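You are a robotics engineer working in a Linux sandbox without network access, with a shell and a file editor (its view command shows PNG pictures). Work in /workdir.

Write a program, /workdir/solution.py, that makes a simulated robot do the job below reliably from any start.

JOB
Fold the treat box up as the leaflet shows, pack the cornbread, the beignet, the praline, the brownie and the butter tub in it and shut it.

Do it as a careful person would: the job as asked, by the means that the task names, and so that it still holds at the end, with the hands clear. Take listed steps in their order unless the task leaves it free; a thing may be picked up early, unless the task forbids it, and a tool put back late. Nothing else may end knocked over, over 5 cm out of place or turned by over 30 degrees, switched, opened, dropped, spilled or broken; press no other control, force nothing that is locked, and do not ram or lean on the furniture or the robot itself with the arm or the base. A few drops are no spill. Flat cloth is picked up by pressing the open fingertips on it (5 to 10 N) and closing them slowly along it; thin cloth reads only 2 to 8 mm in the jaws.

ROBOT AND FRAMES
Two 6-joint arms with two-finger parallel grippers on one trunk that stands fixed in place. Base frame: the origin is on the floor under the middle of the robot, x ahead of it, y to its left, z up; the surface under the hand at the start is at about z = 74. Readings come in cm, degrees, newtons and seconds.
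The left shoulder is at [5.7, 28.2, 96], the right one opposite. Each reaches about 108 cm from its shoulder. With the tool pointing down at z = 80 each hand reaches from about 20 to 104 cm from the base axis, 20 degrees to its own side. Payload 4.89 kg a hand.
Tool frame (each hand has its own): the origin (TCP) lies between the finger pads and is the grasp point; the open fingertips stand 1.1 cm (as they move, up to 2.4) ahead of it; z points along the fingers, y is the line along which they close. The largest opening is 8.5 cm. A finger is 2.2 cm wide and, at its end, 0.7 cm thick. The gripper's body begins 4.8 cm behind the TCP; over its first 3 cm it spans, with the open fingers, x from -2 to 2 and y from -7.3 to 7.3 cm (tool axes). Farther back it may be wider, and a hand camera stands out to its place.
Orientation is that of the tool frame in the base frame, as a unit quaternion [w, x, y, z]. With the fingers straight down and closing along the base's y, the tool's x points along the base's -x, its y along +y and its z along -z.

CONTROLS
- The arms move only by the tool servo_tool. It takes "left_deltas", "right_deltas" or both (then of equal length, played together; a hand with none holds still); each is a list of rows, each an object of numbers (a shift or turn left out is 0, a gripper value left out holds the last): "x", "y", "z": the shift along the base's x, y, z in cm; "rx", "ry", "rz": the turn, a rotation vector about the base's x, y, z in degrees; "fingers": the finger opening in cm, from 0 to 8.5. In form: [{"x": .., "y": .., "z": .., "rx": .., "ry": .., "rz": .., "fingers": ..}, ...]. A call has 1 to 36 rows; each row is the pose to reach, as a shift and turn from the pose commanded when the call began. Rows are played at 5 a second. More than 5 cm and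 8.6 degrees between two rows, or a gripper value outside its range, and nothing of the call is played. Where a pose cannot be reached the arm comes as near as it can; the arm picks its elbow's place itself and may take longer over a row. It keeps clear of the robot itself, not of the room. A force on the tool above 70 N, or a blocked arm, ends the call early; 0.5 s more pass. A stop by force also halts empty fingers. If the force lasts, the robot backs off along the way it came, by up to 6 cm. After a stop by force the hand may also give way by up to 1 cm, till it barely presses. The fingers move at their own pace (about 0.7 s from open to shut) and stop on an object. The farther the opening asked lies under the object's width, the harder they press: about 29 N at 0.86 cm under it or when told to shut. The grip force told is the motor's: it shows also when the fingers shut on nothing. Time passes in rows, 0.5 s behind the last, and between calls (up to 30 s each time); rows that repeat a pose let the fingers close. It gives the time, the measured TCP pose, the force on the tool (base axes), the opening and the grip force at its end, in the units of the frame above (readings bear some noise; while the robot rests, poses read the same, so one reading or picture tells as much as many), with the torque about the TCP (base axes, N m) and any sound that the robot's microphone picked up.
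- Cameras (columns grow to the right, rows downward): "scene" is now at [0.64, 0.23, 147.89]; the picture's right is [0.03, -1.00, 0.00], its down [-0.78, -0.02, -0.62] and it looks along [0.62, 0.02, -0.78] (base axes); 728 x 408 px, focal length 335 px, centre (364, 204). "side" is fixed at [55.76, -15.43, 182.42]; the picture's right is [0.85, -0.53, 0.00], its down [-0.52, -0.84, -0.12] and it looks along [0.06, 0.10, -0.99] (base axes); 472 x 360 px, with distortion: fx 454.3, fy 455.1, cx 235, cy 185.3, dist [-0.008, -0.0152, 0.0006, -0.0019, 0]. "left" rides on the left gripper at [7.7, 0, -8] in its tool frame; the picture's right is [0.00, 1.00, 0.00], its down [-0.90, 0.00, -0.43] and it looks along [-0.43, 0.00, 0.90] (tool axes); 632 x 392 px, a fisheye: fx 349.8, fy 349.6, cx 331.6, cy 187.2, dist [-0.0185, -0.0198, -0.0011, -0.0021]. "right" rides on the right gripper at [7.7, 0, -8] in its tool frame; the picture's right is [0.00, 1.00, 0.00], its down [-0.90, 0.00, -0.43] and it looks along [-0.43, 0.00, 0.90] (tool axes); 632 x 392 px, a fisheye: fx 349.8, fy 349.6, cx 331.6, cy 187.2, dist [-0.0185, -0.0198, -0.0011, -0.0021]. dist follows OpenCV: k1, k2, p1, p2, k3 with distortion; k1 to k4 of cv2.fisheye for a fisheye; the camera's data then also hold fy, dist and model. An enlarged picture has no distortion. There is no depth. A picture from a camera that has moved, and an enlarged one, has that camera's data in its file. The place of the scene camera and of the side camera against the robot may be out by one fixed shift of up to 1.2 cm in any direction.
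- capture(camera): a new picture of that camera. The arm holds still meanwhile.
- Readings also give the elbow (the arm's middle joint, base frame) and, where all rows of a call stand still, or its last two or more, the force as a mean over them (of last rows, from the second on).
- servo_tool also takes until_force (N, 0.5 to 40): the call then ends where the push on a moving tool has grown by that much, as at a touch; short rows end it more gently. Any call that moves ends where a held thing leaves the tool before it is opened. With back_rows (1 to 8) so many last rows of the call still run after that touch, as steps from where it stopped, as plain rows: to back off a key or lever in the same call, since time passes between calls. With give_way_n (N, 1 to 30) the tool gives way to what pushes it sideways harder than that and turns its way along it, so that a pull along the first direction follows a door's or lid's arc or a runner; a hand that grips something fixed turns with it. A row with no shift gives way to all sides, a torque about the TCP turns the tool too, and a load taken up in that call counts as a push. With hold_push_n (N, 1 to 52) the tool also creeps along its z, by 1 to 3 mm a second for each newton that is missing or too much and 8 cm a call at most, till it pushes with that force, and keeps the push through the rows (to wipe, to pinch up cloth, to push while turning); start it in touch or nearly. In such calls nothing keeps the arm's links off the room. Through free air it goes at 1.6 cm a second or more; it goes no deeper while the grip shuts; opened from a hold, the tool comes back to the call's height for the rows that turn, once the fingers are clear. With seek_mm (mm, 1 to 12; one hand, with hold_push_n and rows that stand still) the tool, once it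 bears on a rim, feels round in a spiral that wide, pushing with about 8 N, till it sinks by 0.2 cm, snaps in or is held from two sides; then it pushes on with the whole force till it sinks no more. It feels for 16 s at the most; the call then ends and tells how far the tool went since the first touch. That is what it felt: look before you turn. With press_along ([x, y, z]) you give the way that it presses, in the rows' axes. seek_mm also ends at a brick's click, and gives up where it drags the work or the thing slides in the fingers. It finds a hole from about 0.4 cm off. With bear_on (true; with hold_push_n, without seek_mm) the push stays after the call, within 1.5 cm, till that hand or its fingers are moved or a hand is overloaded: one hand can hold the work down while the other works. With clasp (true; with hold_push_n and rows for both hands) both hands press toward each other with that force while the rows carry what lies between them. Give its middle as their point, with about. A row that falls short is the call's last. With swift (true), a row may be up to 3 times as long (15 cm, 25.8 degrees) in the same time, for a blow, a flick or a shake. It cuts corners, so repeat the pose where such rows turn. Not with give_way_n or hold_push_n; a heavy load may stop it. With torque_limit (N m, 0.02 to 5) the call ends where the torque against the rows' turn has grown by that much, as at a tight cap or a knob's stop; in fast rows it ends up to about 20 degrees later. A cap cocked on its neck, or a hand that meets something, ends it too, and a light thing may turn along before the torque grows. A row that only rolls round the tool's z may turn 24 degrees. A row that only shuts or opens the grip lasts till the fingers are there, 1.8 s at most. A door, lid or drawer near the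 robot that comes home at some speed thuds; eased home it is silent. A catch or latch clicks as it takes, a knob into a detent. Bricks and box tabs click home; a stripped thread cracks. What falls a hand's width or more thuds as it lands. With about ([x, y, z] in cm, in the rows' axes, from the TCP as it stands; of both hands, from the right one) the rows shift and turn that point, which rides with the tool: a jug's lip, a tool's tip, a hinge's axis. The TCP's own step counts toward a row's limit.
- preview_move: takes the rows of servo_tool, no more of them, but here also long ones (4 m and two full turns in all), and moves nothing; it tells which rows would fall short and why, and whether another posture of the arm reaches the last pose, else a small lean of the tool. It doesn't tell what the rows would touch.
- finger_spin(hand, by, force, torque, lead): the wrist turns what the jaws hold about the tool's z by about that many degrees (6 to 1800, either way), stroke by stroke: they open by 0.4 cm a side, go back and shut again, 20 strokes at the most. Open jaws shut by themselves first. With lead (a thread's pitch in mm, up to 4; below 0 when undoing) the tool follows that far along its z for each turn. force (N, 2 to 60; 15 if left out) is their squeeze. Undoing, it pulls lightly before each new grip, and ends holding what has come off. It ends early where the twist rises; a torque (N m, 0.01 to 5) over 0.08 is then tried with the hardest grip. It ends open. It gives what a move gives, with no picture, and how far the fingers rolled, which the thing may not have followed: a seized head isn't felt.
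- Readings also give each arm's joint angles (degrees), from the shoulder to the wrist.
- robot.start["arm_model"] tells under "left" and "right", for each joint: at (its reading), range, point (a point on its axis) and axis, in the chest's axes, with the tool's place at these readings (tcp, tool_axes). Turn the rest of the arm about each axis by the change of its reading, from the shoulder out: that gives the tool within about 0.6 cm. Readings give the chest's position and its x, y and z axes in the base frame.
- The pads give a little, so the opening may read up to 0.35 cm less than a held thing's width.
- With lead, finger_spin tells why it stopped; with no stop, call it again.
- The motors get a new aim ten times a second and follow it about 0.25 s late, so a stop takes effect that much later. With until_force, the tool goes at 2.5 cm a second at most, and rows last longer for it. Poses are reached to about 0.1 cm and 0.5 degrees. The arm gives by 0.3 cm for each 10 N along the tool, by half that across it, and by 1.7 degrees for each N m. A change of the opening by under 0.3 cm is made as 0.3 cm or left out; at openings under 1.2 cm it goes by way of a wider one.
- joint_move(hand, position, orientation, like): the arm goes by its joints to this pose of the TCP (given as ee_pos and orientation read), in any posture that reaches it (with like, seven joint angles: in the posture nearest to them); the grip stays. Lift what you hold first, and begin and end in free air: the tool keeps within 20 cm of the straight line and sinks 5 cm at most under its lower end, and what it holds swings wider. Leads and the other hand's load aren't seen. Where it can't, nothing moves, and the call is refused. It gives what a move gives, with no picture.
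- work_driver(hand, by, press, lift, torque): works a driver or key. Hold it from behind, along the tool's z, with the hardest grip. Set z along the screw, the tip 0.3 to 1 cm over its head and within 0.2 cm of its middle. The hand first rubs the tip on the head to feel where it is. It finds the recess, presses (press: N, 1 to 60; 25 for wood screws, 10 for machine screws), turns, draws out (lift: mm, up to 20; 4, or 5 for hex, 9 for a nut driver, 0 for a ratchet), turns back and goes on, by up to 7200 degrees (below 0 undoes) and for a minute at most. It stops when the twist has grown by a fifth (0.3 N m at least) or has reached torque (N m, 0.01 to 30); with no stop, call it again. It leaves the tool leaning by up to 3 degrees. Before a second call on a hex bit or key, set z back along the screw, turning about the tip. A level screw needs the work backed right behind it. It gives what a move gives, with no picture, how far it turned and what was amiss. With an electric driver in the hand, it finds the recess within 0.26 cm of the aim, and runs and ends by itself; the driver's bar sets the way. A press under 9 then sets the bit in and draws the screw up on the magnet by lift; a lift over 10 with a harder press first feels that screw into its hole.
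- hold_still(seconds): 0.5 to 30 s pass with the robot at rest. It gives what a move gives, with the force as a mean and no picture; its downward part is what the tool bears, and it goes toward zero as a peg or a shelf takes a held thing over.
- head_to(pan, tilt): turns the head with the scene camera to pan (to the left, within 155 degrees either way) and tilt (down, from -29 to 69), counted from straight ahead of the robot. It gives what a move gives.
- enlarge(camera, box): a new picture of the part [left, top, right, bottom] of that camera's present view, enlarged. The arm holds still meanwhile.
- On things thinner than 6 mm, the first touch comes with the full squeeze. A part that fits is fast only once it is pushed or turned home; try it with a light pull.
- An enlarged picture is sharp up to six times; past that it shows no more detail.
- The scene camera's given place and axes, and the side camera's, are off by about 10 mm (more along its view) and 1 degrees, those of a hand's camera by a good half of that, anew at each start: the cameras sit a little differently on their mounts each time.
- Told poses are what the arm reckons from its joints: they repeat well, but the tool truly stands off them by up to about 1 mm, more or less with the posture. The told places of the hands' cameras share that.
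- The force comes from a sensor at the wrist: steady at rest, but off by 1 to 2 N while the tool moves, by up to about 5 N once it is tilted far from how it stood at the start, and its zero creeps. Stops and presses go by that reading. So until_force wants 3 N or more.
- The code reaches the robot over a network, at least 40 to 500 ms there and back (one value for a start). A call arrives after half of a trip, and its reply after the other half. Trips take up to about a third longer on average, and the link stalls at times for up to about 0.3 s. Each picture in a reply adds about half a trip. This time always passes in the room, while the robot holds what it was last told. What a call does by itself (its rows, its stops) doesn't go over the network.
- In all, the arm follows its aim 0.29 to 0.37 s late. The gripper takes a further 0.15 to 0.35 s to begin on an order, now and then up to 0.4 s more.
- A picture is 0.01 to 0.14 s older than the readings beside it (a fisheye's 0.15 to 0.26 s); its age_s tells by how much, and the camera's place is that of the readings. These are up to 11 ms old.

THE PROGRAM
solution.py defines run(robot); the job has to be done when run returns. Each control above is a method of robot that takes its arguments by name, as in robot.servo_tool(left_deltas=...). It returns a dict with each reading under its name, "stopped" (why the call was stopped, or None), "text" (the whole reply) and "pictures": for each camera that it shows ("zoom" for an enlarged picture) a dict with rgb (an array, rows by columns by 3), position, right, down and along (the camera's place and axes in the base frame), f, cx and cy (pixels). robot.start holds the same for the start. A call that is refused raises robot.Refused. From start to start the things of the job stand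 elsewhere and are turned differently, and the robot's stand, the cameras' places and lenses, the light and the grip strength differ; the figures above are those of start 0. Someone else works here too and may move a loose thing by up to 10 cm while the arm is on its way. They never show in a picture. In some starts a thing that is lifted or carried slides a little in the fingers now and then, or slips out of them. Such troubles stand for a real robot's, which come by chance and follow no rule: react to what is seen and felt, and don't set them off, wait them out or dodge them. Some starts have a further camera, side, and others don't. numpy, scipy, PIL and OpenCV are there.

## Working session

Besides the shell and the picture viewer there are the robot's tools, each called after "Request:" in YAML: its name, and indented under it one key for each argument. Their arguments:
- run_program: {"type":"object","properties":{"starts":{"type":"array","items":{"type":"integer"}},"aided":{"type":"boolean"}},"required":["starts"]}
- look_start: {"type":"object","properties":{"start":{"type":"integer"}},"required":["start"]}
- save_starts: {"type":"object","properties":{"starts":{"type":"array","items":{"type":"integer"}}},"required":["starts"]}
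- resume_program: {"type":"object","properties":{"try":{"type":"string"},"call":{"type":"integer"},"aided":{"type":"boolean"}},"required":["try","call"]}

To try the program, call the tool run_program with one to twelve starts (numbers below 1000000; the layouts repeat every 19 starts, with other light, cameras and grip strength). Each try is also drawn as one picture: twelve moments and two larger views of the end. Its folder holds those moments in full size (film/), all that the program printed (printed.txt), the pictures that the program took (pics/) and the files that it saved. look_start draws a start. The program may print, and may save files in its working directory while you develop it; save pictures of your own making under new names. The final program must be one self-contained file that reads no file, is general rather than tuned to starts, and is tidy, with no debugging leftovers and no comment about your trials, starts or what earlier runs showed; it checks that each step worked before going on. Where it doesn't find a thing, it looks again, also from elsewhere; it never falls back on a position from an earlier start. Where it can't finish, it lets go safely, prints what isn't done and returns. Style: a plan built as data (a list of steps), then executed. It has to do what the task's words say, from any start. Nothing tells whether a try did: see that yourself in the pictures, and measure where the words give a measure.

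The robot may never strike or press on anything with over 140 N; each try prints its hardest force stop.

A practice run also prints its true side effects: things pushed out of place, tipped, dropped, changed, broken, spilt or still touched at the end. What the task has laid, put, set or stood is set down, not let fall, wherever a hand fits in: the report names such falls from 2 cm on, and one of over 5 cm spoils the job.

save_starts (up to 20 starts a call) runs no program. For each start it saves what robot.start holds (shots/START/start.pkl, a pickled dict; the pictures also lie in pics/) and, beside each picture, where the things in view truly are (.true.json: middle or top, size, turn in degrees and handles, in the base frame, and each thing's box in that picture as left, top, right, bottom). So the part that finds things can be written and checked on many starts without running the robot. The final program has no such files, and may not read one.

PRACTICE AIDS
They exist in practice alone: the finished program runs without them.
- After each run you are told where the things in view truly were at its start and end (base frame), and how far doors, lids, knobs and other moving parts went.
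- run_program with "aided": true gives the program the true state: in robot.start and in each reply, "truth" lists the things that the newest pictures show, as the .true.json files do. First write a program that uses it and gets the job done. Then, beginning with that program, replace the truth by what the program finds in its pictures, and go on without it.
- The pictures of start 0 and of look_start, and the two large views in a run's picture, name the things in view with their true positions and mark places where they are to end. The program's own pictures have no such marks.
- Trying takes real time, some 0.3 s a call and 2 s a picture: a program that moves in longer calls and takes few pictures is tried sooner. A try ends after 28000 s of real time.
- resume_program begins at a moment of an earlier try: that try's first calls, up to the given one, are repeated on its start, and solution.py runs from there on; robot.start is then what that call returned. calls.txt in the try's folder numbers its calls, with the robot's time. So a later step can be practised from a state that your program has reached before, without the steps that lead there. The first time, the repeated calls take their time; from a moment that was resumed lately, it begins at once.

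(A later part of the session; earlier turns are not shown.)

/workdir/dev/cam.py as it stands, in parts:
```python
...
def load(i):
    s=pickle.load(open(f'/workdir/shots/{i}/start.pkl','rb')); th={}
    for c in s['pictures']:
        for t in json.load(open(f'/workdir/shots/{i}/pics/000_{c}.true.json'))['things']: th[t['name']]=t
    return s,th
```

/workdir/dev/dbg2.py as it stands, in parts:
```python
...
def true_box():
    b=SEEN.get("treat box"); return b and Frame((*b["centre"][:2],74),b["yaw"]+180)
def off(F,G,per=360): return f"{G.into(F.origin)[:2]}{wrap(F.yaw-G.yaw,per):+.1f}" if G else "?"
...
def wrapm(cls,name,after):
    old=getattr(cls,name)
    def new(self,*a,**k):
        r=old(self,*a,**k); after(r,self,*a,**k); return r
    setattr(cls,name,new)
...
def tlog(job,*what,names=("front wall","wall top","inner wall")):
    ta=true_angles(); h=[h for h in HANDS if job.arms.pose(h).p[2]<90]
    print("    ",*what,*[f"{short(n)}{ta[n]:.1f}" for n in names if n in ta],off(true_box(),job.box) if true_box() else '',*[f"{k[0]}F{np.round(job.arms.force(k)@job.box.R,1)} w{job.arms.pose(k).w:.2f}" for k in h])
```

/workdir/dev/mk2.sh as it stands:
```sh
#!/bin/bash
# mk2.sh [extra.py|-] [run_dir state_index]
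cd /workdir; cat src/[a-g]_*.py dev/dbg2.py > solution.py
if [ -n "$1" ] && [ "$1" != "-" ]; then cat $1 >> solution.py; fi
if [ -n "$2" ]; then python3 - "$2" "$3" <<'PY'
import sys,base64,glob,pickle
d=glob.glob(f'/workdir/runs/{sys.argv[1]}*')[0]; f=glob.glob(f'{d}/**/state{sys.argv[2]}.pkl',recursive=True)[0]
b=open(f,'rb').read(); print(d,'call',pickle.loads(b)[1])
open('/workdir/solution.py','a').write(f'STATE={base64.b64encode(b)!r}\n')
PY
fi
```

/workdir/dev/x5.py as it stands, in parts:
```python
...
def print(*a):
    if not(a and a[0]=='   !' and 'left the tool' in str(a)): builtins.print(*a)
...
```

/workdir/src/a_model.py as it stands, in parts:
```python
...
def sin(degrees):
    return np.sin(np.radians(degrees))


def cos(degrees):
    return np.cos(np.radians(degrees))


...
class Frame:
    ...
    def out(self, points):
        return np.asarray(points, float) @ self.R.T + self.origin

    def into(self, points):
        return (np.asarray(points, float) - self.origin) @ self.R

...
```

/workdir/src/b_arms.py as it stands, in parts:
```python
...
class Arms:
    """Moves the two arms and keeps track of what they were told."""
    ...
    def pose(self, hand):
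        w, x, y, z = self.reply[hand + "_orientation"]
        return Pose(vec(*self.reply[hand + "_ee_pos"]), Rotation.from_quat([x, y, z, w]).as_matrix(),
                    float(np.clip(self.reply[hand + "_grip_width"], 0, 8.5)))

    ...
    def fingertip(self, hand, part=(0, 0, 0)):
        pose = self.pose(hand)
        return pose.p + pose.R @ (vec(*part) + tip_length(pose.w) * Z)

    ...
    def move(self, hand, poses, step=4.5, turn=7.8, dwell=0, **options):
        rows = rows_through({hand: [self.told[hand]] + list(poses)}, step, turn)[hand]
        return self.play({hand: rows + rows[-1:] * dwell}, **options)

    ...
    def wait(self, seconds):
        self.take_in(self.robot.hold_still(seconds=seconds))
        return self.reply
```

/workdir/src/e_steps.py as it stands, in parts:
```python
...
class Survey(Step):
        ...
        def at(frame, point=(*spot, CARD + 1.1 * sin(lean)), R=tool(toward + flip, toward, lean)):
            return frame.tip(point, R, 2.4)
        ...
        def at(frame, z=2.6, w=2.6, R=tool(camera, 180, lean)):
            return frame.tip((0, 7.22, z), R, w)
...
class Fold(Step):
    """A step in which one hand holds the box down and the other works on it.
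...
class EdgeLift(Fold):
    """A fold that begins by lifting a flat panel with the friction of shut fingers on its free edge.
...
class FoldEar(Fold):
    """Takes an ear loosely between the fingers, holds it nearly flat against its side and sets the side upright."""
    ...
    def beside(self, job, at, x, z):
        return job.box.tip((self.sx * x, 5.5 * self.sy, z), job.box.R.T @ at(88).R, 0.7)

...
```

Request:
resume_program:
  try: "067_start48"
  call: 188
  aided: true

```text
start 48: the program ran to its end; ended at 481 s after 50 calls; force stops 0; side effects: none; picture: runs/068_start48/film.png
truly, at the start (base frame, cm): treat box middle [38.0, -29.3, 74.1], turned 158.0 degrees; cornbread middle [27.0, 15.6, 75.9], turned -88.0 degrees; treat box inside top [37.9, -29.4, 74.2], turned 158.0 degrees; beignet middle [26.3, -0.3, 76.0], turned -89.0 degrees; praline middle [35.0, 11.3, 75.7], turned -72.0 degrees; brownie middle [26.6, 7.6, 75.8], turned -98.0 degrees; butter tub middle [34.7, 3.3, 75.9], turned -92.0 degrees; box leaflet middle [51.9, 15.5, 87.3], turned -90.0 degrees; treat box left front ear middle [52.3, -24.1, 74.1], turned to -0.0 degrees (shut 90.0, open 0.0); teal cutting board middle [30.6, 7.5, 74.4], turned -92.0 degrees; treat box left side middle [48.4, -33.5, 74.1], turned to -0.0 degrees (shut 90.0, open 0.0); treat box inner wall middle [44.0, -14.5, 74.1], turned to -0.0 degrees (shut 90.0, open 0.0); treat box wall top middle [42.9, -17.1, 74.1], turned to -0.0 degrees (shut 90.0, open 0.0); treat box front wall middle [41.8, -19.8, 74.1], turned to -0.0 degrees (shut 90.0, open 0.0); treat box left back ear middle [44.6, -42.9, 74.1], turned to 0.0 degrees (shut 90.0, open 0.0); treat box right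 front ear middle [31.4, -15.6, 74.1], turned to -0.0 degrees (shut 90.0, open 0.0)
truly, at the end (base frame, cm): treat box middle [38.3, -28.2, 74.1], turned 179.0 degrees; cornbread middle [27.0, 15.6, 75.9], turned -88.0 degrees; treat box inside top [38.3, -28.4, 74.2], turned 179.0 degrees; beignet middle [26.3, -0.3, 76.0], turned -89.0 degrees; praline middle [35.0, 11.3, 75.7], turned -72.0 degrees; brownie middle [26.6, 7.6, 75.8], turned -98.0 degrees; butter tub middle [34.7, 3.3, 75.9], turned -92.0 degrees; treat box inner wall middle [38.5, -15.0, 80.3], turned to 8.8 degrees (shut 90.0, open 0.0); treat box wall top middle [38.4, -16.5, 77.7], turned to 12.5 degrees (shut 90.0, open 0.0); treat box left front ear middle [44.0, -21.1, 76.7], turned to 90.8 degrees (shut 90.0, open 0.0); treat box front wall middle [38.4, -18.7, 75.8], turned to 39.7 degrees (shut 90.0, open 0.0); treat box left side middle [46.8, -28.4, 76.8], turned to 91.4 degrees (shut 90.0, open 0.0); treat box right front ear middle [32.8, -21.0, 76.7], turned to 91.1 degrees (shut 90.0, open 0.0); treat box right back ear middle [32.5, -35.2, 76.7], turned to 92.5 degrees (shut 90.0, open 0.0); treat box left back ear middle [43.8, -35.4, 76.7], turned to 91.8 degrees (shut 90.0, open 0.0); treat box back wall middle [38.1, -38.4, 74.1], turned to 0.0 degrees (shut 90.0, open 0.0)
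truly, parts that move: treat box left front ear turns from 90 (shut) to 0 (open) degrees: -0 at the start, -66.6 to 157 on the way, 90.8 at the end; treat box left side turns from 90 (shut) to 0 (open) degrees: -0 at the start, -0 to 159.6 on the way, 91.4 at the end; treat box inner wall turns from 90 (shut) to 0 (open) degrees: -0 at the start, -0 to 22.9 on the way, 8.8 at the end; treat box wall top turns from 90 (shut) to 0 (open) degrees: -0 at the start, -0 to 30 on the way, 12.5 at the end; treat box front wall turns from 90 (shut) to 0 (open) degrees: -0 at the start, -0.1 to 82.3 on the way, 39.7 at the end; treat box left back ear turns from 90 (shut) to 0 (open) degrees: 0 at the start, -66.5 to 155.9 on the way, 91.8 at the end; treat box right front ear turns from 90 (shut) to 0 (open) degrees: -0 at the start, -62.9 to 154.6 on the way, 91.1 at the end; treat box left lid wing turns from 90 (shut) to 0 (open) degrees: 0 at the start, 0 to 0.6 on the way, 0.6 at the end
0.0 [-0.1 -0.1]-0.0 lF[1.6 8.8 4.6] w0.00 rF[-0.3 -1.  18.5] w2.37
     202 tip [-0.02 20.31  0.41] fw0.0 wt0.1 iw0.3 [-0.1 -0.1]-0.0 lF[ 0.5  0.2 -0.3] w0.00 rF[-0.8 -2.  19.6] w2.37
     203 tip [-0.08 19.68  0.34] fw0.0 wt0.1 iw0.3 [-0.1 -0.1]-0.0 lF[-0.1  0.6 -0.2] w0.00 rF[-0.6 -1.6 19.9] w2.37
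     204 tip [-0.02 19.57  0.3 ] fw-0.0 wt-0.0 iw0.0 [-0.1 -0.1]-0.0 lF[ 1.1  5.  -0.2] w0.00 rF[-0.6 -1.9 19.8] w2.37
     205 tip [-0.04 19.55  0.3 ] fw-0.0 wt-0.0 iw0.0 [-0.1 -0.1]-0.0 lF[2.  8.1 1. ] w0.00 rF[-0.7 -2.2 19.6] w2.37
     206 tip [-0.06 12.19  8.62] fw0.1 wt4.5 iw0.0 [-0.1 -0.1]-0.0 lF[ 0.2  0.6 -0.4] w0.00 rF[-0.6 -2.4 19.7] w2.37
     207 tip [-0.06  7.    8.95] fw0.1 wt4.5 iw0.0 [-0.1 -0.1]-0.0 lF[0.1 0.7 0. ] w0.00 rF[-0.5 -2.2 19.7] w2.37
     208 tip [-0.09 18.55 13.09] fw0.1 wt4.5 iw4.4 [-0.1 -0.1]-0.0 lF[ 0.3  0.4 -0.3] w0.00 rF[-0.6 -2.7 19.5] w2.37
   saw [ 0.08 -0.01]+0.2 m1.00/801 fw3/0 wt-0 iw4
   stance 1.7 left cam90 lean13@-90 hold [-0. -3.] cam-90 lean25@-90
     220 tip [-0.01 20.39  0.83] fw0.1 wt4.5 iw4.4 [-0.08  0.01]-0.2 lF[ 0.6  0.1 -0.3] w0.00 rF[-2.7  2.5 21.2] w2.40
     221 tip [-0.07 20.42  0.38] fw0.1 wt4.5 iw4.4 [-0.08  0.01]-0.2 lF[ 0.1  0.6 -0.1] w0.00 rF[-2.5  2.4 21.2] w2.40
     222 tip [-0.01 20.34  0.19] fw0.1 wt4.5 iw4.4 [-0.08  0.01]-0.2 lF[0.4 1.  1.2] w0.00 rF[-2.5  2.4 21.1] w2.40
     223 tip [-0.01 20.34  0.19] fw0.1 wt4.5 iw4.4 [-0.08  0.01]-0.2 lF[0.6 1.2 4.7] w0.00 rF[-2.3  2.3 21. ] w2.40
     224 tip [-0.04 19.79  0.18] fw-0.1 wt4.5 iw4.6 [-0.08  0.01]-0.2 lF[0.6 4.6 3.9] w0.00 rF[-2.3  2.1 20.9] w2.40
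     225 tip [-0.03 19.79  0.18] fw-0.1 wt4.5 iw4.6 [-0.08  0.01]-0.2 lF[-0.   6.3  4.6] w0.00 rF[-2.1  1.9 20.8] w2.40
     226 tip [-0.05 20.32  0.34] fw-0.0 wt7.0 iw6.9 [-0.08 -0.09]-0.2 lF[ 0.2  0.5 -0.1] w0.00 rF[-2.2  1.7 21.4] w2.40
     227 tip [-0.04 19.77  0.36] fw-0.0 wt7.0 iw6.9 [ 0.02 -0.09]-0.2 lF[ 0.4  0.9 -0.2] w0.00 rF[-2.   1.8 20.9] w2.40
     228 tip [-0.02 19.66  0.34] fw-0.1 wt6.6 iw7.2 [ 0.02 -0.09]-0.2 lF[0.2 9.5 1.8] w0.00 rF[-1.4 -1.  19.5] w2.40
     229 tip [-0.05 12.31  8.68] fw42.7 wt30.0 iw22.9 [ 0.02 -0.09]-0.2 lF[-0.1  1.7  0.5] w0.00 rF[-1.  -1.3 20.3] w2.40
     230 tip [-0.08  7.09  8.96] fw82.3 wt24.4 iw17.4 [ 0.02 -0.09]-0.2 lF[0.7 1.4 0.8] w0.00 rF[-1.  -1.3 20.4] w2.40
     231 tip [-0.07 18.5  13.13] fw82.3 wt12.5 iw8.8 [ 0.02 -0.09]-0.2 lF[ 0.5  0.9 -0.6] w0.00 rF[-0.9 -1.6 20.1] w2.40
   saw [ 0.04 -0.04]+0.2 m1.00/893 fw42/40 wt12/12 iw4/9
ALL DONE t480
```

```bash
cd /workdir; head -20 runs/068_start48/printed.txt
```

```text
8 fold up the front wall #188 t395
   stance 1.7 left cam90 lean13@-90 hold [ 0. -3.] cam-90 lean25@-90
     195 tip [-0.06 20.36  0.83] fw-0.0 wt0.8 iw-0.0 [-0.1 -0.1]-0.0 lF[ 0.4 -0.1 -0.3] w0.00 rF[-0.4 -0.5 18.8] w2.37
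     196 tip [-0.07 20.4   0.37] fw-0.0 wt0.8 iw-0.0 [-0.1 -0.1]-0.0 lF[ 0.3  0.2 -0.2] w0.00 rF[-0.3 -0.5 18.8] w2.37
     197 tip [-0.09 20.41  0.18] fw-0.0 wt0.8 iw-0.0 [-0.1 -0.1]-0.0 lF[0.2 0.5 0.3] w0.00 rF[-0.3 -0.5 18.8] w2.37
     198 tip [-0.07 20.4   0.18] fw-0.0 wt0.8 iw-0.0 [-0.1 -0.1]-0.0 lF[-2.2  1.8  5. ] w0.00 rF[-0.1 -0.5 18.5] w2.37
     199 tip [-0.01 19.74  0.2 ] fw-0.0 wt0.8 iw-0.0 [-0.1 -0.1]-0.0 lF[0.8 2.5 2.7] w0.00 rF[-0.3 -0.6 18.7] w2.37
     200 tip [ 0.01 19.67  0.17] fw-0.0 wt0.8 iw-0.0 [-0.1 -0.1]-0.0 lF[0.9 5.1 3.7] w0.00 rF[-0.3 -0.7 18.6] w2.37
     201 tip [ 0.   19.64  0.17] fw-0.0 wt0.8 iw-0.0 [-0.1 -0.1]-0.0 lF[1.6 8.8 4.6] w0.00 rF[-0.3 -1.  18.5] w2.37
     202 tip [-0.02 20.31  0.41] fw0.0 wt0.1 iw0.3 [-0.1 -0.1]-0.0 lF[ 0.5  0.2 -0.3] w0.00 rF[-0.8 -2.  19.6] w2.37
     203 tip [-0.08 19.68  0.34] fw0.0 wt0.1 iw0.3 [-0.1 -0.1]-0.0 lF[-0.1  0.6 -0.2] w0.00 rF[-0.6 -1.6 19.9] w2.37
     204 tip [-0.02 19.57  0.3 ] fw-0.0 wt-0.0 iw0.0 [-0.1 -0.1]-0.0 lF[ 1.1  5.  -0.2] w0.00 rF[-0.6 -1.9 19.8] w2.37
     205 tip [-0.04 19.55  0.3 ] fw-0.0 wt-0.0 iw0.0 [-0.1 -0.1]-0.0 lF[2.  8.1 1. ] w0.00 rF[-0.7 -2.2 19.6] w2.37
     206 tip [-0.06 12.19  8.62] fw0.1 wt4.5 iw0.0 [-0.1 -0.1]-0.0 lF[ 0.2  0.6 -0.4] w0.00 rF[-0.6 -2.4 19.7] w2.37
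     207 tip [-0.06  7.    8.95] fw0.1 wt4.5 iw0.0 [-0.1 -0.1]-0.0 lF[0.1 0.7 0. ] w0.00 rF[-0.5 -2.2 19.7] w2.37
     208 tip [-0.09 18.55 13.09] fw0.1 wt4.5 iw4.4 [-0.1 -0.1]-0.0 lF[ 0.3  0.4 -0.3] w0.00 rF[-0.6 -2.7 19.5] w2.37
   saw [ 0.08 -0.01]+0.2 m1.00/801 fw3/0 wt-0 iw4
   stance 1.7 left cam90 lean13@-90 hold [-0. -3.] cam-90 lean25@-90
     220 tip [-0.01 20.39  0.83] fw0.1 wt4.5 iw4.4 [-0.08  0.01]-0.2 lF[ 0.6  0.1 -0.3] w0.00 rF[-2.7  2.5 21.2] w2.40
     221 tip [-0.07 20.42  0.38] fw0.1 wt4.5 iw4.4 [-0.08  0.01]-0.2 lF[ 0.1  0.6 -0.1] w0.00 rF[-2.5  2.4 21.2] w2.40
```

```bash
cd /workdir; cat > dev/x7.py <<'EOF'
VERB[0]=True
JOB=[None]; NAMES=[()]
_att=Fold.attempt
def _a(self,job): JOB[0]=job; return _att(self,job)
Fold.attempt=_a
_mv=Arms.move
LOG=[False]
def _move(self,hand,poses,*a,**k):
    r=_mv(self,hand,poses,*a,**k)
    if LOG[0]:
        j=JOB[0]; tlog(j,N[0],'tip',j.box.into(self.fingertip(hand)),names=NAMES[0])
    return r
Arms.move=_move
_w=EdgeLift.lift
def _lift(self,*a):
    LOG[0]=True; NAMES[0]=(self.panel,'wall top') if self.panel=='inner wall' else (self.panel,)
    try: return _w(self,*a)
    finally: LOG[0]=False
EdgeLift.lift=_lift
ATTEMPTS=1
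LAST=13
def edit_plan(plan): return plan[:LAST+1]
EOF
dev/mk2.sh dev/x7.py 067_start41 13; grep -A8 "^12" runs/067_start41/printed.txt
```

```text
/workdir/runs/067_start41 call 279
12 fold up the far wing #252 t528
   stance 0.9 left cam180 lean13@-180 hold [ -2. -23.] cam-120 lean25@-120
   saw [ 0.05 -0.09]+0.3 m0.99/829 fw101
13 fold up the near wing #279 t578
   stance 0.8 left cam180 lean13@0 hold [  2. -23.] cam120 lean38@-60
  the card's edge slips off the fingers
   saw [ 0.09 -0.18]-0.0 m1.00/831 nw-0/0
   saw [ 0.1  -0.11]-0.3 m0.98/880 nw100/99
14 fold up the flap #365 t731
```

Request:
resume_program:
  try: "067_start41"
  call: 279
  aided: true

```text
start 41: the program ran to its end; ended at 679 s after 63 calls; force stops 0; side effects: none; picture: runs/069_start41/film.png
truly, at the start (base frame, cm): treat box middle [39.3, -21.7, 74.1], turned 175.0 degrees; cornbread middle [27.9, 25.5, 75.9], turned -90.0 degrees; treat box inside top [39.3, -21.8, 74.2], turned 175.0 degrees; beignet middle [26.6, 9.5, 76.0], turned -91.0 degrees; praline middle [35.7, 20.9, 75.7], turned -74.0 degrees; brownie middle [27.3, 17.5, 75.8], turned -100.0 degrees; butter tub middle [35.1, 12.9, 75.9], turned -94.0 degrees; box leaflet middle [51.9, 20.5, 87.3], turned -90.0 degrees; treat box left front ear middle [51.5, -12.7, 74.1], turned to -0.0 degrees (shut 90.0, open 0.0); treat box left side middle [50.6, -22.8, 74.1], turned to -0.0 degrees (shut 90.0, open 0.0); treat box front wall middle [40.3, -11.6, 74.1], turned to -0.0 degrees (shut 90.0, open 0.0); treat box wall top middle [40.6, -8.7, 74.1], turned to -0.0 degrees (shut 90.0, open 0.0); treat box inner wall middle [40.9, -5.8, 74.1], turned to -0.0 degrees (shut 90.0, open 0.0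); teal cutting board middle [31.3, 17.2, 74.4], turned -94.0 degrees; treat box left back ear middle [49.6, -32.9, 74.1], turned to 0.0 degrees (shut 90.0, open 0.0); treat box back wall middle [38.4, -31.8, 74.1], turned to -0.0 degrees (shut 90.0, open 0.0)
truly, at the end (base frame, cm): treat box middle [35.1, -12.2, 74.1], turned -159.0 degrees; cornbread middle [27.9, 25.5, 75.9], turned -90.0 degrees; treat box inside top [35.2, -12.4, 74.2], turned -159.0 degrees; beignet middle [26.6, 9.5, 76.0], turned -91.0 degrees; praline middle [35.7, 20.9, 75.7], turned -74.0 degrees; brownie middle [27.3, 17.5, 75.8], turned -100.0 degrees; butter tub middle [35.1, 12.9, 75.9], turned -94.0 degrees; treat box wall top middle [32.5, -5.5, 79.5], turned to 87.9 degrees (shut 90.0, open 0.0); treat box inner wall middle [32.6, -5.7, 76.9], turned to 91.3 degrees (shut 90.0, open 0.0); treat box front wall middle [32.4, -5.3, 76.8], turned to 89.5 degrees (shut 90.0, open 0.0); treat box right front ear middle [27.3, -7.5, 76.7], turned to 89.6 degrees (shut 90.0, open 0.0); treat box left front ear middle [37.8, -3.5, 76.7], turned to 89.6 degrees (shut 90.0, open 0.0); treat box right back ear middle [32.4, -21.0, 76.7], turned to 89.7 degrees (shut 90.0, open 0.0); treat box right side middle [27.2, -15.3, 76.8], turned to 91.3 degrees (shut 90.0, open 0.0); treat box left side middle [43.1, -9.2, 76.8], turned to 91.3 degrees (shut 90.0, open 0.0); treat box right lid wing middle [32.8, -34.9, 74.1], turned to 0.4 degrees (shut 90.0, open 0.0)
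truly, parts that move: treat box left front ear turns from 90 (shut) to 0 (open) degrees: -0 at the start, -61.3 to 157.2 on the way, 89.6 at the end; treat box left side turns from 90 (shut) to 0 (open) degrees: -0 at the start, -0 to 158.2 on the way, 91.3 at the end; treat box front wall turns from 90 (shut) to 0 (open) degrees: -0 at the start, -0.1 to 90.5 on the way, 89.5 at the end; treat box wall top turns from 90 (shut) to 0 (open) degrees: -0 at the start, -0 to 103 on the way, 87.9 at the end; treat box inner wall turns from 90 (shut) to 0 (open) degrees: -0 at the start, -0 to 105.7 on the way, 91.3 at the end; treat box left back ear turns from 90 (shut) to 0 (open) degrees: 0 at the start, -61.3 to 155.4 on the way, 90.8 at the end; treat box back wall turns from 90 (shut) to 0 (open) degrees: -0 at the start, -0.2 to 0.2 on the way, -0 at the end; treat box left lid wing turns from 90 (shut) to 0 (open) degrees: 0 at the start, 0 to 167.8 on the way, 98.8 at the end
 [1.88 0.12]+0.7 lF[0.4 0.8 0.3] w0.00 rF[-3.3  1.9 19.5] w2.45
     313 tip [-14.96 -19.52   0.17] nw0.4 [1.88 0.12]+0.7 lF[0.7 1.1 2.3] w0.00 rF[-3.2  1.8 19.4] w2.45
     314 tip [-14.97 -19.52   0.17] nw0.4 [1.88 0.12]+0.7 lF[0.7 1.  4.8] w0.00 rF[-3.2  1.8 19.3] w2.45
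     315 tip [-14.22 -19.51   0.17] nw0.4 [1.88 0.12]+0.7 lF[-0.7  0.7  3.2] w0.00 rF[-3.1  1.8 19.4] w2.45
     316 tip [-13.96 -19.49   0.19] nw0.4 [1.88 0.12]+0.7 lF[-1.4  0.9  3.2] w0.00 rF[-3.   1.8 19.3] w2.45
     317 tip [-13.68 -19.5    0.19] nw0.4 [1.88 0.12]+0.7 lF[-0.7  1.5  3.2] w0.00 rF[-3.   1.7 19.3] w2.45
     318 tip [-13.52 -19.52   0.2 ] nw0.4 [1.88 0.12]+0.7 lF[-1.7  0.7  3.1] w0.00 rF[-3.   1.7 19.3] w2.45
     319 tip [-13.22 -19.51   0.18] nw0.4 [1.88 0.12]+0.7 lF[-1.5  1.1  3.3] w0.00 rF[-3.   1.7 19.2] w2.45
     320 tip [-12.94 -19.5    0.2 ] nw0.4 [1.88 0.12]+0.7 lF[-0.8  0.3  3.1] w0.00 rF[-3.   1.7 19.3] w2.45
     321 tip [-11.93 -19.51   3.79] nw0.4 [1.88 0.12]+0.7 lF[0.1 0.6 0.2] w0.00 rF[-3.1  1.7 19.3] w2.45
     322 tip [-14.96 -19.46   4.23] nw0.4 [1.88 0.12]+0.7 lF[0.7 0.9 0.3] w0.00 rF[-2.6  1.6 18.4] w2.45
     323 tip [-14.95 -19.49   0.83] nw0.4 [1.88 0.12]+0.7 lF[0.6 0.5 0.8] w0.00 rF[-2.9  1.7 19.3] w2.45
     324 tip [-14.98 -19.51   0.31] nw0.4 [1.88 0.12]+0.7 lF[0.5 0.8 0.6] w0.00 rF[-2.9  1.7 19.3] w2.45
     325 tip [-14.99 -19.48   0.18] nw0.4 [1.88 0.12]+0.7 lF[0.5 0.9 2.2] w0.00 rF[-2.9  1.6 19.2] w2.45
     326 tip [-14.99 -19.49   0.18] nw0.4 [1.88 0.12]+0.7 lF[0.5 1.1 4.9] w0.00 rF[-2.8  1.5 19.1] w2.45
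     327 tip [-14.27 -19.5    0.19] nw0.4 [1.88 0.12]+0.7 lF[-0.9  1.   2.8] w0.00 rF[-2.7  1.5 19. ] w2.45
     328 tip [-13.99 -19.5    0.2 ] nw0.4 [1.88 0.12]+0.7 lF[-1.4  0.7  2.7] w0.00 rF[-2.7  1.5 19. ] w2.45
     329 tip [-13.74 -19.54   0.2 ] nw0.4 [1.88 0.12]+0.7 lF[-1.1  1.1  2.8] w0.00 rF[-2.7  1.5 19. ] w2.45
     330 tip [-13.48 -19.5    0.18] nw0.4 [1.88 0.12]+0.7 lF[-1.1  0.8  2.9] w0.00 rF[-2.7  1.4 19. ] w2.45
     331 tip [-13.22 -19.49   0.19] nw0.4 [1.88 0.12]+0.7 lF[-1.3  0.5  3. ] w0.00 rF[-2.7  1.5 19. ] w2.45
     332 tip [-12.95 -19.47   0.17] nw0.4 [1.88 0.12]+0.7 lF[-1.3  0.8  3.1] w0.00 rF[-2.6  1.4 19. ] w2.45
     333 tip [-11.89 -19.48   3.77] nw0.4 [1.88 0.12]+0.7 lF[0.5 0.9 0.3] w0.00 rF[-2.7  1.4 19.1] w2.45
     334 tip [-14.94 -19.53   4.22] nw0.4 [1.88 0.12]+0.7 lF[0.5 0.2 0.5] w0.00 rF[-2.3  1.2 18.7] w2.45
  the card's edge slips off the fingers
   saw [ 0.12 -0.26]+0.1 m1.00/834 nw-0/0
GAVE UP
```

```bash
cd /workdir; head -24 runs/069_start41/printed.txt; grep -A14 "^12" runs/067_start50/printed.txt | head -8;  grep -A14 "^12" runs/067_start56/printed.txt | head -8; grep -A14 "^12" runs/067_start38/printed.txt | head -8
```

```text
13 fold up the near wing #279 t578
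   stance 0.8 left cam180 lean13@0 hold [  2. -23.] cam120 lean38@-60
     286 tip [-14.95 -19.47   0.81] nw0.4 [-0.05  0.09]-0.3 lF[0.4 0.9 0.4] w0.00 rF[-4.3  2.6 20.2] w2.45
     287 tip [-14.93 -19.5    0.3 ] nw0.4 [-0.05  0.09]-0.3 lF[0.3 0.8 0.6] w0.00 rF[-4.3  2.4 20.2] w2.45
     288 tip [-14.97 -19.49   0.18] nw0.4 [-0.05  0.09]-0.3 lF[0.5 1.  2.1] w0.00 rF[-4.3  2.3 20. ] w2.45
     289 tip [-14.97 -19.49   0.18] nw0.4 [-0.05  0.09]-0.3 lF[0.7 0.9 4.6] w0.00 rF[-4.3  2.1 19.9] w2.45
     290 tip [-14.25 -19.48   0.21] nw0.4 [-0.05  0.09]-0.3 lF[-1.3  0.9  2.7] w0.00 rF[-4.4  2.  19.9] w2.45
     291 tip [-14.11 -19.5    0.19] nw0.4 [-0.05  0.09]-0.3 lF[-4.   0.3  3.1] w0.00 rF[-4.4  2.  19.7] w2.45
     292 tip [-13.84 -19.55   0.18] nw0.4 [1.88 0.12]+0.7 lF[-1.7  0.8  3.3] w0.00 rF[-2.7  0.8 10. ] w2.42
     293 tip [-13.65 -19.51   0.19] nw0.4 [1.88 0.12]+0.7 lF[-1.5  0.2  3.1] w0.00 rF[-4.   2.5 19.8] w2.42
     294 tip [-13.41 -19.47   0.19] nw0.4 [1.88 0.12]+0.7 lF[-1.8  0.4  3.2] w0.00 rF[-4.   2.4 19.8] w2.42
     295 tip [-13.18 -19.54   0.17] nw0.4 [1.88 0.12]+0.7 lF[-1.8  1.1  3.1] w0.00 rF[-3.9  2.4 19.7] w2.42
     296 tip [-12.95 -19.49   0.19] nw0.4 [1.88 0.12]+0.7 lF[-1.8  0.8  3.2] w0.00 rF[-3.9  2.4 19.7] w2.42
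     297 tip [-11.88 -19.49   3.77] nw0.4 [1.88 0.12]+0.7 lF[0.3 0.9 0.3] w0.00 rF[-3.9  2.4 19.8] w2.42
     298 tip [-14.96 -19.53   4.25] nw0.4 [1.88 0.12]+0.7 lF[0.3 0.6 0.9] w0.00 rF[-3.8  2.2 19.2] w2.42
     299 tip [-14.92 -19.51   0.88] nw0.4 [1.88 0.12]+0.7 lF[0.4 0.8 0.4] w0.00 rF[-3.8  2.3 19.8] w2.42
     300 tip [-14.92 -19.52   0.24] nw0.4 [1.88 0.12]+0.7 lF[0.4 0.6 0.6] w0.00 rF[-3.8  2.3 19.8] w2.42
     301 tip [-14.92 -19.51   0.19] nw0.4 [1.88 0.12]+0.7 lF[0.6 0.7 0.8] w0.00 rF[-3.7  2.2 19.7] w2.42
     302 tip [-14.92 -19.5    0.19] nw0.4 [1.88 0.12]+0.7 lF[0.8 1.1 4. ] w0.00 rF[-3.7  2.1 19.6] w2.42
     303 tip [-14.3  -19.53   0.18] nw0.4 [1.88 0.12]+0.7 lF[-0.9  0.4  2.9] w0.00 rF[-3.6  2.2 19.6] w2.45
     304 tip [-14.03 -19.5    0.2 ] nw0.4 [1.88 0.12]+0.7 lF[-1.6  0.6  3.1] w0.00 rF[-3.6  2.1 19.6] w2.45
     305 tip [-13.7  -19.47   0.18] nw0.4 [1.88 0.12]+0.7 lF[-1.6  0.4  3.2] w0.00 rF[-3.5  2.1 19.6] w2.45
     306 tip [-13.49 -19.52   0.18] nw0.4 [1.88 0.12]+0.7 lF[-1.6  0.9  2.9] w0.00 rF[-3.5  2.1 19.5] w2.45
     307 tip [-13.21 -19.5    0.19] nw0.4 [1.88 0.12]+0.7 lF[-1.3  0.4  3.3] w0.00 rF[-3.4  2.1 19.5] w2.45
12 fold up the far wing #252 t546
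   stance 0.9 left cam-180 lean13@-180 hold [ -2. -23.] cam-120 lean25@-120
   saw [0.08 0.04]-0.2 m1.00/817 fw101
13 fold up the near wing #276 t595
   stance 0.7 left cam180 lean13@-0 hold [  2. -23.] cam120 lean38@-60
  the card's edge slips off the fingers
   saw [0.04 0.05]-0.5 m1.00/829 nw0/0
   saw [0.07 0.  ]+0.2 m1.00/875 nw99/99
12 fold up the far wing #281 t607
   stance 0.9 left cam-180 lean13@-180 hold [ -2. -23.] cam-120 lean25@-120
   saw [0.03 0.17]+0.2 m0.99/826 fw101
13 fold up the near wing #308 t658
   stance 0.2 left cam180 lean13@-0 hold [  2. -23.] cam120 lean38@-60
  the card's edge slips off the fingers
   saw [0.08 0.11]+0.2 m1.00/855 nw4/0
   saw [0.08 0.14]-0.0 m1.00/877 nw98/99
12 fold up the far wing #287 t648
   stance 0.7 right cam-180 lean13@-180 hold [ -2. -17.] cam90 lean25@90
   saw [-0.1   0.01]+0.3 m1.00/777 fw102/100
13 fold up the near wing #312 t699
   saw [-0.14  0.04]-0.4 m1.00/771 nw97
14 fold up the flap #340 t755
   confirm m1.00/90 [-0.24  0.05]-0.4
   saw [-0.11 -0.01]-0.2 m1.00/769 flap62
```

```bash
cd /workdir; python3 - <<'EOF'
import pickle,glob,numpy as np
np.set_printoptions(precision=2,suppress=True)
for s in (38,41,50,56,40,48):
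    prev=None; out=[]
    for i in range(2,23):
        f=glob.glob(f'runs/067_start{s}/**/state{i}.pkl',recursive=True)
        if not f: continue
        b=pickle.load(open(f[0],'rb'))[2]['box']
        if prev is not None:
            d=b[1][:2]-prev[1][:2]; a=np.radians(prev[2]); d=np.array([[np.cos(a),np.sin(a)],[-np.sin(a),np.cos(a)]])@d
            if np.linalg.norm(d)>0.4 or abs(b[2]-prev[2])>1.5: out.append(f"{i-1}:{d}{b[2]-prev[2]:.1f}")
        prev=b
    print(s,*out)
EOF
ls runs/069_start41; sed -n 290,294p runs/069_start41/calls.txt | cut -c1-400
```

```text
38 11:[-3.08  7.89]-39.8
41 4:[0.6  0.13]0.3 11:[-4.89  8.54]22.1 13:[ 2.17 -0.06]0.4
50 4:[0.44 0.76]2.1 11:[-3.51  9.08]18.8 13:[ 1.28 -0.29]2.5
56 4:[0.17 0.52]0.9 11:[-4.66  8.22]21.2 13:[ 1.66 -0.27]1.7
40 4:[0.39 1.13]3.4
48 4:[ 0.43 -0.04]1.1 8:[-0.05  3.23]0.1
calls.txt
film
film.png
pics
printed.txt
solution.py
state13.pkl
290 600.3 s servo_tool
291 601.6 s servo_tool
292 603.3 s servo_tool
293 604.6 s servo_tool
294 605.9 s servo_tool
```

```bash
cd /workdir; ls runs/069_start41/pics | head -40; cat dev/mo.py
```

```text
325_right.json
325_right.png
330_left.json
330_left.png
331_right.json
331_right.png
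388_left.json
388_left.png
389_right.json
389_right.png
390_scene.json
390_scene.png
391_zoom.json
391_zoom.png
import sys
from PIL import Image, ImageDraw
out,cols,sc,*fs=sys.argv[1:]; cols=int(cols); sc=float(sc)
ims=[Image.open(f).convert('RGB') for f in fs]; ims=[i.resize((int(i.width*sc),int(i.height*sc)),Image.LANCZOS) for i in ims]
w=max(i.width for i in ims);h=max(i.height for i in ims)
W=Image.new('RGB',(w*cols,h*((len(ims)+cols-1)//cols)))
for j,im in enumerate(ims):
    ImageDraw.Draw(im).text((3,3),fs[j][-34:],fill=(255,255,0)); W.paste(im,((j%cols)*w,(j//cols)*h))
W.save(out)
```

```bash
cd /workdir; python3 dev/mo.py /tmp/m.png 2 1.0 runs/069_start41/pics/330_left.png runs/069_start41/pics/331_right.png runs/069_start41/film/*0[5]*.png runs/069_start41/pics/391_zoom.png; ls runs/069_start41/film
```

```text
00_0s.png
01_25s.png
02_66s.png
03_89s.png
04_116s.png
05_167s.png
06_215s.png
07_299s.png
08_375s.png
09_464s.png
10_668s.png
11_679s.png
```

View /tmp/m.png

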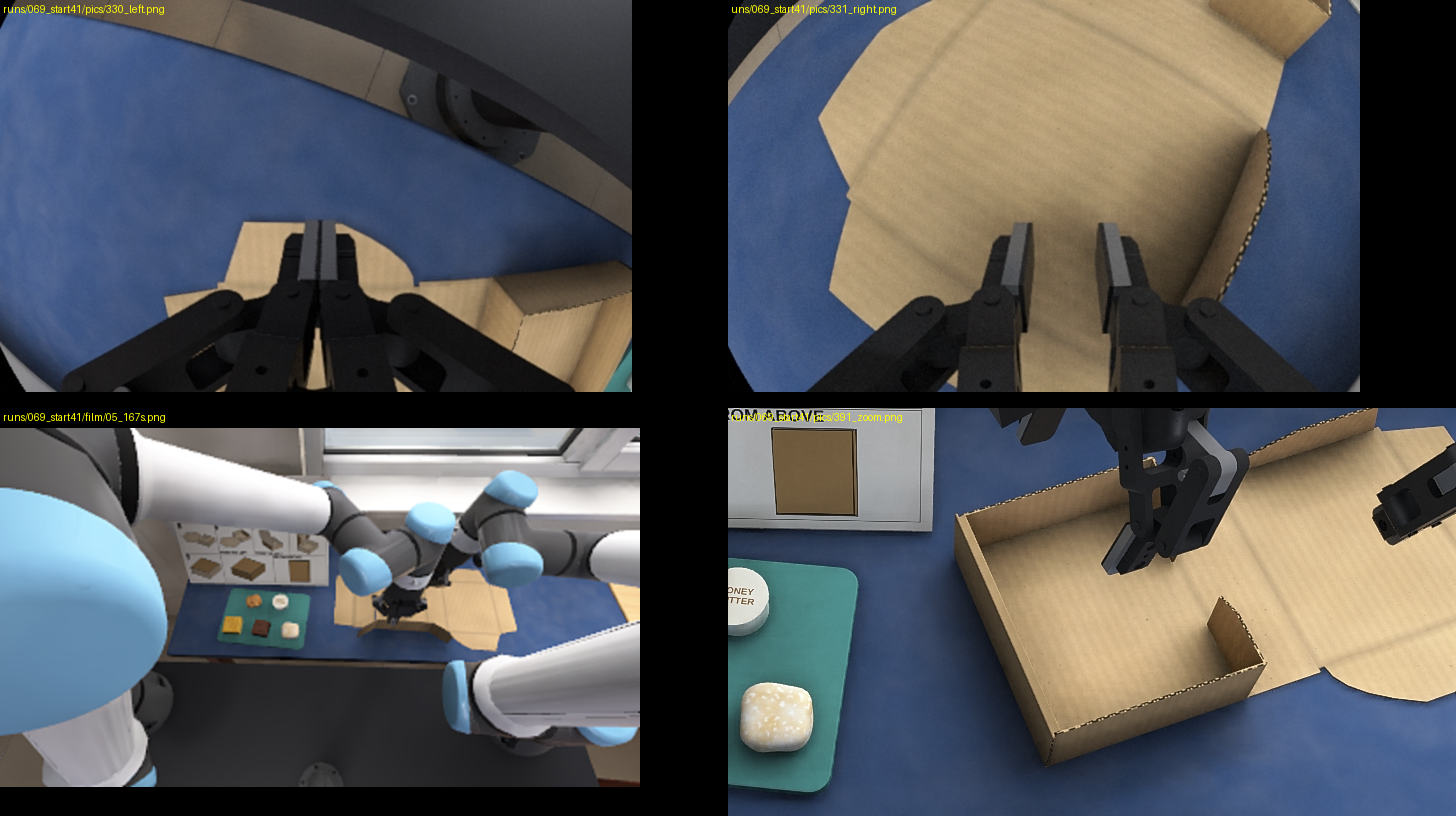

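```bash
cd /workdir; cat dev/x7.py > dev/x8.py; cat >> dev/x8.py <<'EOF'
_ti=Arms.take_in
def _t(self,reply):
    _ti(self,reply)
    if LOG[0] and 289<=N[0]<=293:
        j=JOB[0]; print('  ',N[0],j.box.into(self.fingertip('right')),reply['right_wrist_force'],reply['right_wrist_torque'],reply['left_wrist_force'],reply['left_wrist_torque'])
        if N[0]==292: print(reply['text'][:1500])
    if N[0]==294: raise SystemExit
Arms.take_in=_t
EOF
dev/mk2.sh dev/x8.py 067_start41 13
```

```text
/workdir/runs/067_start41 call 279
```

Request:
resume_program:
  try: "067_start41"
  call: 279
  aided: true

```text
start 41: the program ran to its end; ended at 606 s after 15 calls; force stops 0; side effects: treat box lid is still touched; treat box left dust is still touched; picture: runs/070_start41/film.png
truly, at the start (base frame, cm): treat box middle [39.3, -21.7, 74.1], turned 175.0 degrees; cornbread middle [27.9, 25.5, 75.9], turned -90.0 degrees; treat box inside top [39.3, -21.8, 74.2], turned 175.0 degrees; beignet middle [26.6, 9.5, 76.0], turned -91.0 degrees; praline middle [35.7, 20.9, 75.7], turned -74.0 degrees; brownie middle [27.3, 17.5, 75.8], turned -100.0 degrees; butter tub middle [35.1, 12.9, 75.9], turned -94.0 degrees; box leaflet middle [51.9, 20.5, 87.3], turned -90.0 degrees; treat box left front ear middle [51.5, -12.7, 74.1], turned to -0.0 degrees (shut 90.0, open 0.0); treat box left side middle [50.6, -22.8, 74.1], turned to -0.0 degrees (shut 90.0, open 0.0); treat box front wall middle [40.3, -11.6, 74.1], turned to -0.0 degrees (shut 90.0, open 0.0); treat box wall top middle [40.6, -8.7, 74.1], turned to -0.0 degrees (shut 90.0, open 0.0); treat box inner wall middle [40.9, -5.8, 74.1], turned to -0.0 degrees (shut 90.0, open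 0.0); teal cutting board middle [31.3, 17.2, 74.4], turned -94.0 degrees; treat box left back ear middle [49.6, -32.9, 74.1], turned to 0.0 degrees (shut 90.0, open 0.0); treat box back wall middle [38.4, -31.8, 74.1], turned to -0.0 degrees (shut 90.0, open 0.0)
truly, at the end (base frame, cm): treat box middle [35.1, -12.2, 74.1], turned -159.0 degrees; cornbread middle [27.9, 25.5, 75.9], turned -90.0 degrees; treat box inside top [35.1, -12.4, 74.2], turned -159.0 degrees; beignet middle [26.6, 9.5, 76.0], turned -91.0 degrees; praline middle [35.7, 20.9, 75.7], turned -74.0 degrees; brownie middle [27.3, 17.5, 75.8], turned -100.0 degrees; butter tub middle [35.1, 12.9, 75.9], turned -94.0 degrees; treat box lid middle [42.2, -30.9, 74.1], turned to -0.0 degrees (shut 90.0, open 0.0); treat box right lid wing middle [32.7, -34.9, 74.1], turned to 0.2 degrees (shut 90.0, open 0.0); treat box lid flap middle [45.5, -39.7, 74.1], turned to 0.5 degrees (shut 90.0, open 0.0); treat box left lid wing middle [48.8, -28.7, 75.7], turned to 129.1 degrees (shut 90.0, open 0.0); treat box back wall middle [38.7, -21.7, 74.1], turned to -0.0 degrees (shut 90.0, open 0.0); treat box right back ear middle [32.4, -21.0, 76.7], turned to 89.8 degrees (shut 90.0, open 0.0); treat box left back ear middle [42.9, -16.9, 76.7], turned to 90.8 degrees (shut 90.0, open 0.0); treat box right side middle [27.1, -15.3, 76.8], turned to 91.3 degrees (shut 90.0, open 0.0); treat box left side middle [43.0, -9.2, 76.8], turned to 91.3 degrees (shut 90.0, open 0.0)
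truly, parts that move: treat box left front ear turns from 90 (shut) to 0 (open) degrees: -0 at the start, -0 to -0 on the way, -0 at the end; treat box left side turns from 90 (shut) to 0 (open) degrees: -0 at the start, -0 to 91.3 on the way, 91.3 at the end; treat box front wall turns from 90 (shut) to 0 (open) degrees: -0 at the start, -0 to 89.5 on the way, 89.5 at the end; treat box wall top turns from 90 (shut) to 0 (open) degrees: -0 at the start, -0 to 87.9 on the way, 87.9 at the end; treat box inner wall turns from 90 (shut) to 0 (open) degrees: -0 at the start, -0 to 91.3 on the way, 91.3 at the end; treat box left back ear turns from 90 (shut) to 0 (open) degrees: 0 at the start, 0 to 90.8 on the way, 90.8 at the end; treat box back wall turns from 90 (shut) to 0 (open) degrees: -0 at the start, -0.1 to -0 on the way, -0 at the end; treat box right back ear turns from 90 (shut) to 0 (open) degrees: 89.8 at the start, 89.8 to 89.8 on the way, 89.8 at the end
13 fold up the near wing #279 t578
   stance 0.8 left cam180 lean13@0 hold [  2. -23.] cam120 lean38@-60
     286 tip [-15.   -19.5    0.86] nw0.4 [-0.05  0.09]-0.3 lF[0.4 0.9 0.4] w0.00 rF[-4.1  2.8 19.5] w2.45
     287 tip [-15.01 -19.49   0.3 ] nw0.4 [-0.05  0.09]-0.3 lF[0.3 0.6 0.7] w0.00 rF[-4.1  2.6 19.5] w2.45
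     288 tip [-14.93 -19.51   0.2 ] nw0.4 [-0.05  0.09]-0.3 lF[0.1 1.1 2. ] w0.00 rF[-4.1  2.5 19.3] w2.45
   289 [  2.09 -23.15   1.66] [-4.6, 0.6, 19.0] [0.49, -0.9, 0.11] [0.1, 0.9, 4.7] [-0.03, 0.01, 0.05]
     289 tip [-14.94 -19.5    0.2 ] nw0.4 [-0.05  0.09]-0.3 lF[0.3 1.  4.6] w0.00 rF[-4.1  2.3 19.2] w2.45
   290 [  2.08 -23.16   1.66] [-4.9, 0.4, 19.2] [0.49, -0.92, 0.09] [-1.5, 0.1, 3.0] [-0.03, 0.01, 0.04]
     290 tip [-14.31 -19.56   0.18] nw0.4 [-0.05  0.09]-0.3 lF[-1.3  1.   2.9] w0.00 rF[-4.2  2.2 19.1] w2.45
   291 [  2.08 -23.16   1.66] [-4.7, 0.4, 18.9] [0.47, -0.91, 0.1] [-3.6, 0.2, 3.0] [-0.12, 0.11, 0.06]
     291 tip [-14.14 -19.53   0.2 ] nw0.4 [-0.05  0.09]-0.3 lF[-3.4  1.5  3.2] w0.00 rF[-4.2  2.1 19. ] w2.45
   292 [  2.04 -23.11   1.58] [-4.6, -2.3, 19.1] [0.48, -0.89, -0.01] [-4.0, -0.3, 2.8] [-0.13, 0.11, 0.05]
t: 602.9
left_ee_pos: [27.61, -35.9, 76.56]
left_orientation: [-0.116, -0.176, 0.977, -0.02]
left_wrist_force: [-4.0, -0.3, 2.8]
left_mean force: [-4.42, -0.44, 3.11]
left_wrist_torque: [-0.13, 0.11, 0.05]
left_grip_width: 0.0
left_finger_force: 31.5
left_joint angles: [60.9, 56.2, 0.0, 63.1, 117.1, 76.6, 81.0]
left_elbow: [22.6, 10.81, 119.6]
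right_ee_pos: [44.41, -34.89, 77.52]
right_orientation: [-0.294, 0.318, 0.894, 0.118]
right_wrist_force: [-4.6, -2.3, 19.1]
right_mean force: [-4.73, -1.1, 18.69]
right_still pressing with: 20
right_wrist_torque: [0.48, -0.89, -0.01]
right_grip_width: 2.42
right_finger_force: 0.1
right_joint angles: [-18.7, 23.9, 0.0, 121.7, 110.8, 76.6, 16.3]
right_elbow: [22.5, -46.78, 134.88]
left joints allow a turn about the tool's z of: [250.0, -90.0]
chest position: [-0.05, 0.02, 96.02]
chest axes: [[1.0, 0.0, 0.0005], [0.0, 1.0, -0.0002], [-0.0005, 0.0002, 1.0]]
head pan, tilt: [1.4, 63.1]
     292 tip [-13.95 -19.5    0.2 ] nw0.4 [0.17 0.11]-0.3 lF[-4.3  1.1  3.1] w0.00 rF[-4.8  0.6 18.7] w2.42
   293 [  2.03 -23.11   1.58] [-4.8, -2.3, 19.0] [0.47, -0.9, -0.03] [-5.3, 0.2, 3.4] [-0.08, 0.09, 0.05]
     293 tip [-13.92 -19.51   0.2 ] nw0.4 [0.17 0.11]-0.3 lF[-4.7  2.2  3.4] w0.00 rF[-5.3 -0.6 18.9] w2.42
```

```bash
cd /workdir; cat > dev/x8.py <<'EOF'
VERB[0]=True
JOB=[None]; NAMES=[()]; LOG=[False]
_att=Fold.attempt
def _a(self,job):
    JOB[0]=job; NAMES[0]=tuple(self.outcome); return _att(self,job)
Fold.attempt=_a
def _hd(r,job,hand,pose,force=20): print('   held',np.round(job.arms.pose(hand).p-pose.p,2),job.arms.reply[hand+'_wrist_torque'],off(true_box(),job.box))
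wrapm(Job,'hold_down',_hd)
def work(self, job, hand, at):
    arms = job.arms
    def L(*w): tlog(job,N[0],*w,names=NAMES[0])
    arms.move(hand, [at(-10, 2, 5), at(-10, 0, 5), at(-10)], dwell=4); L('grip')
    A=np.linspace(-2.5, 160, 22)
    for k in range(0,22,3):
        arms.move(hand, [at(a) for a in A[k:k+3]], dwell=2); L(round(A[k:k+3][-1]))
    arms.wait(6); L('wait')
    arms.move(hand, [at(a) for a in np.linspace(152.5, 90, 9)] + [at(90, 2), at(90, 4.5)], dwell=1); L('out')
    arms.move(hand, [self.beside(job, at, 11.3, z) for z in (7.5, 4.2)], dwell=1); L('beside')
    arms.move(hand, [self.beside(job, at, 9.62, 4.2)], step=0.5, dwell=2); L('pushed')
    arms.move(hand, [self.beside(job, at, 10.6, z) for z in (4.4, 9)]); L('end')
FoldEar.work=work
ATTEMPTS=1
def edit_plan(plan): return plan[:8]
EOF
dev/mk2.sh dev/x8.py 067_start40 4
```

```text
/workdir/runs/067_start40 call 88
```

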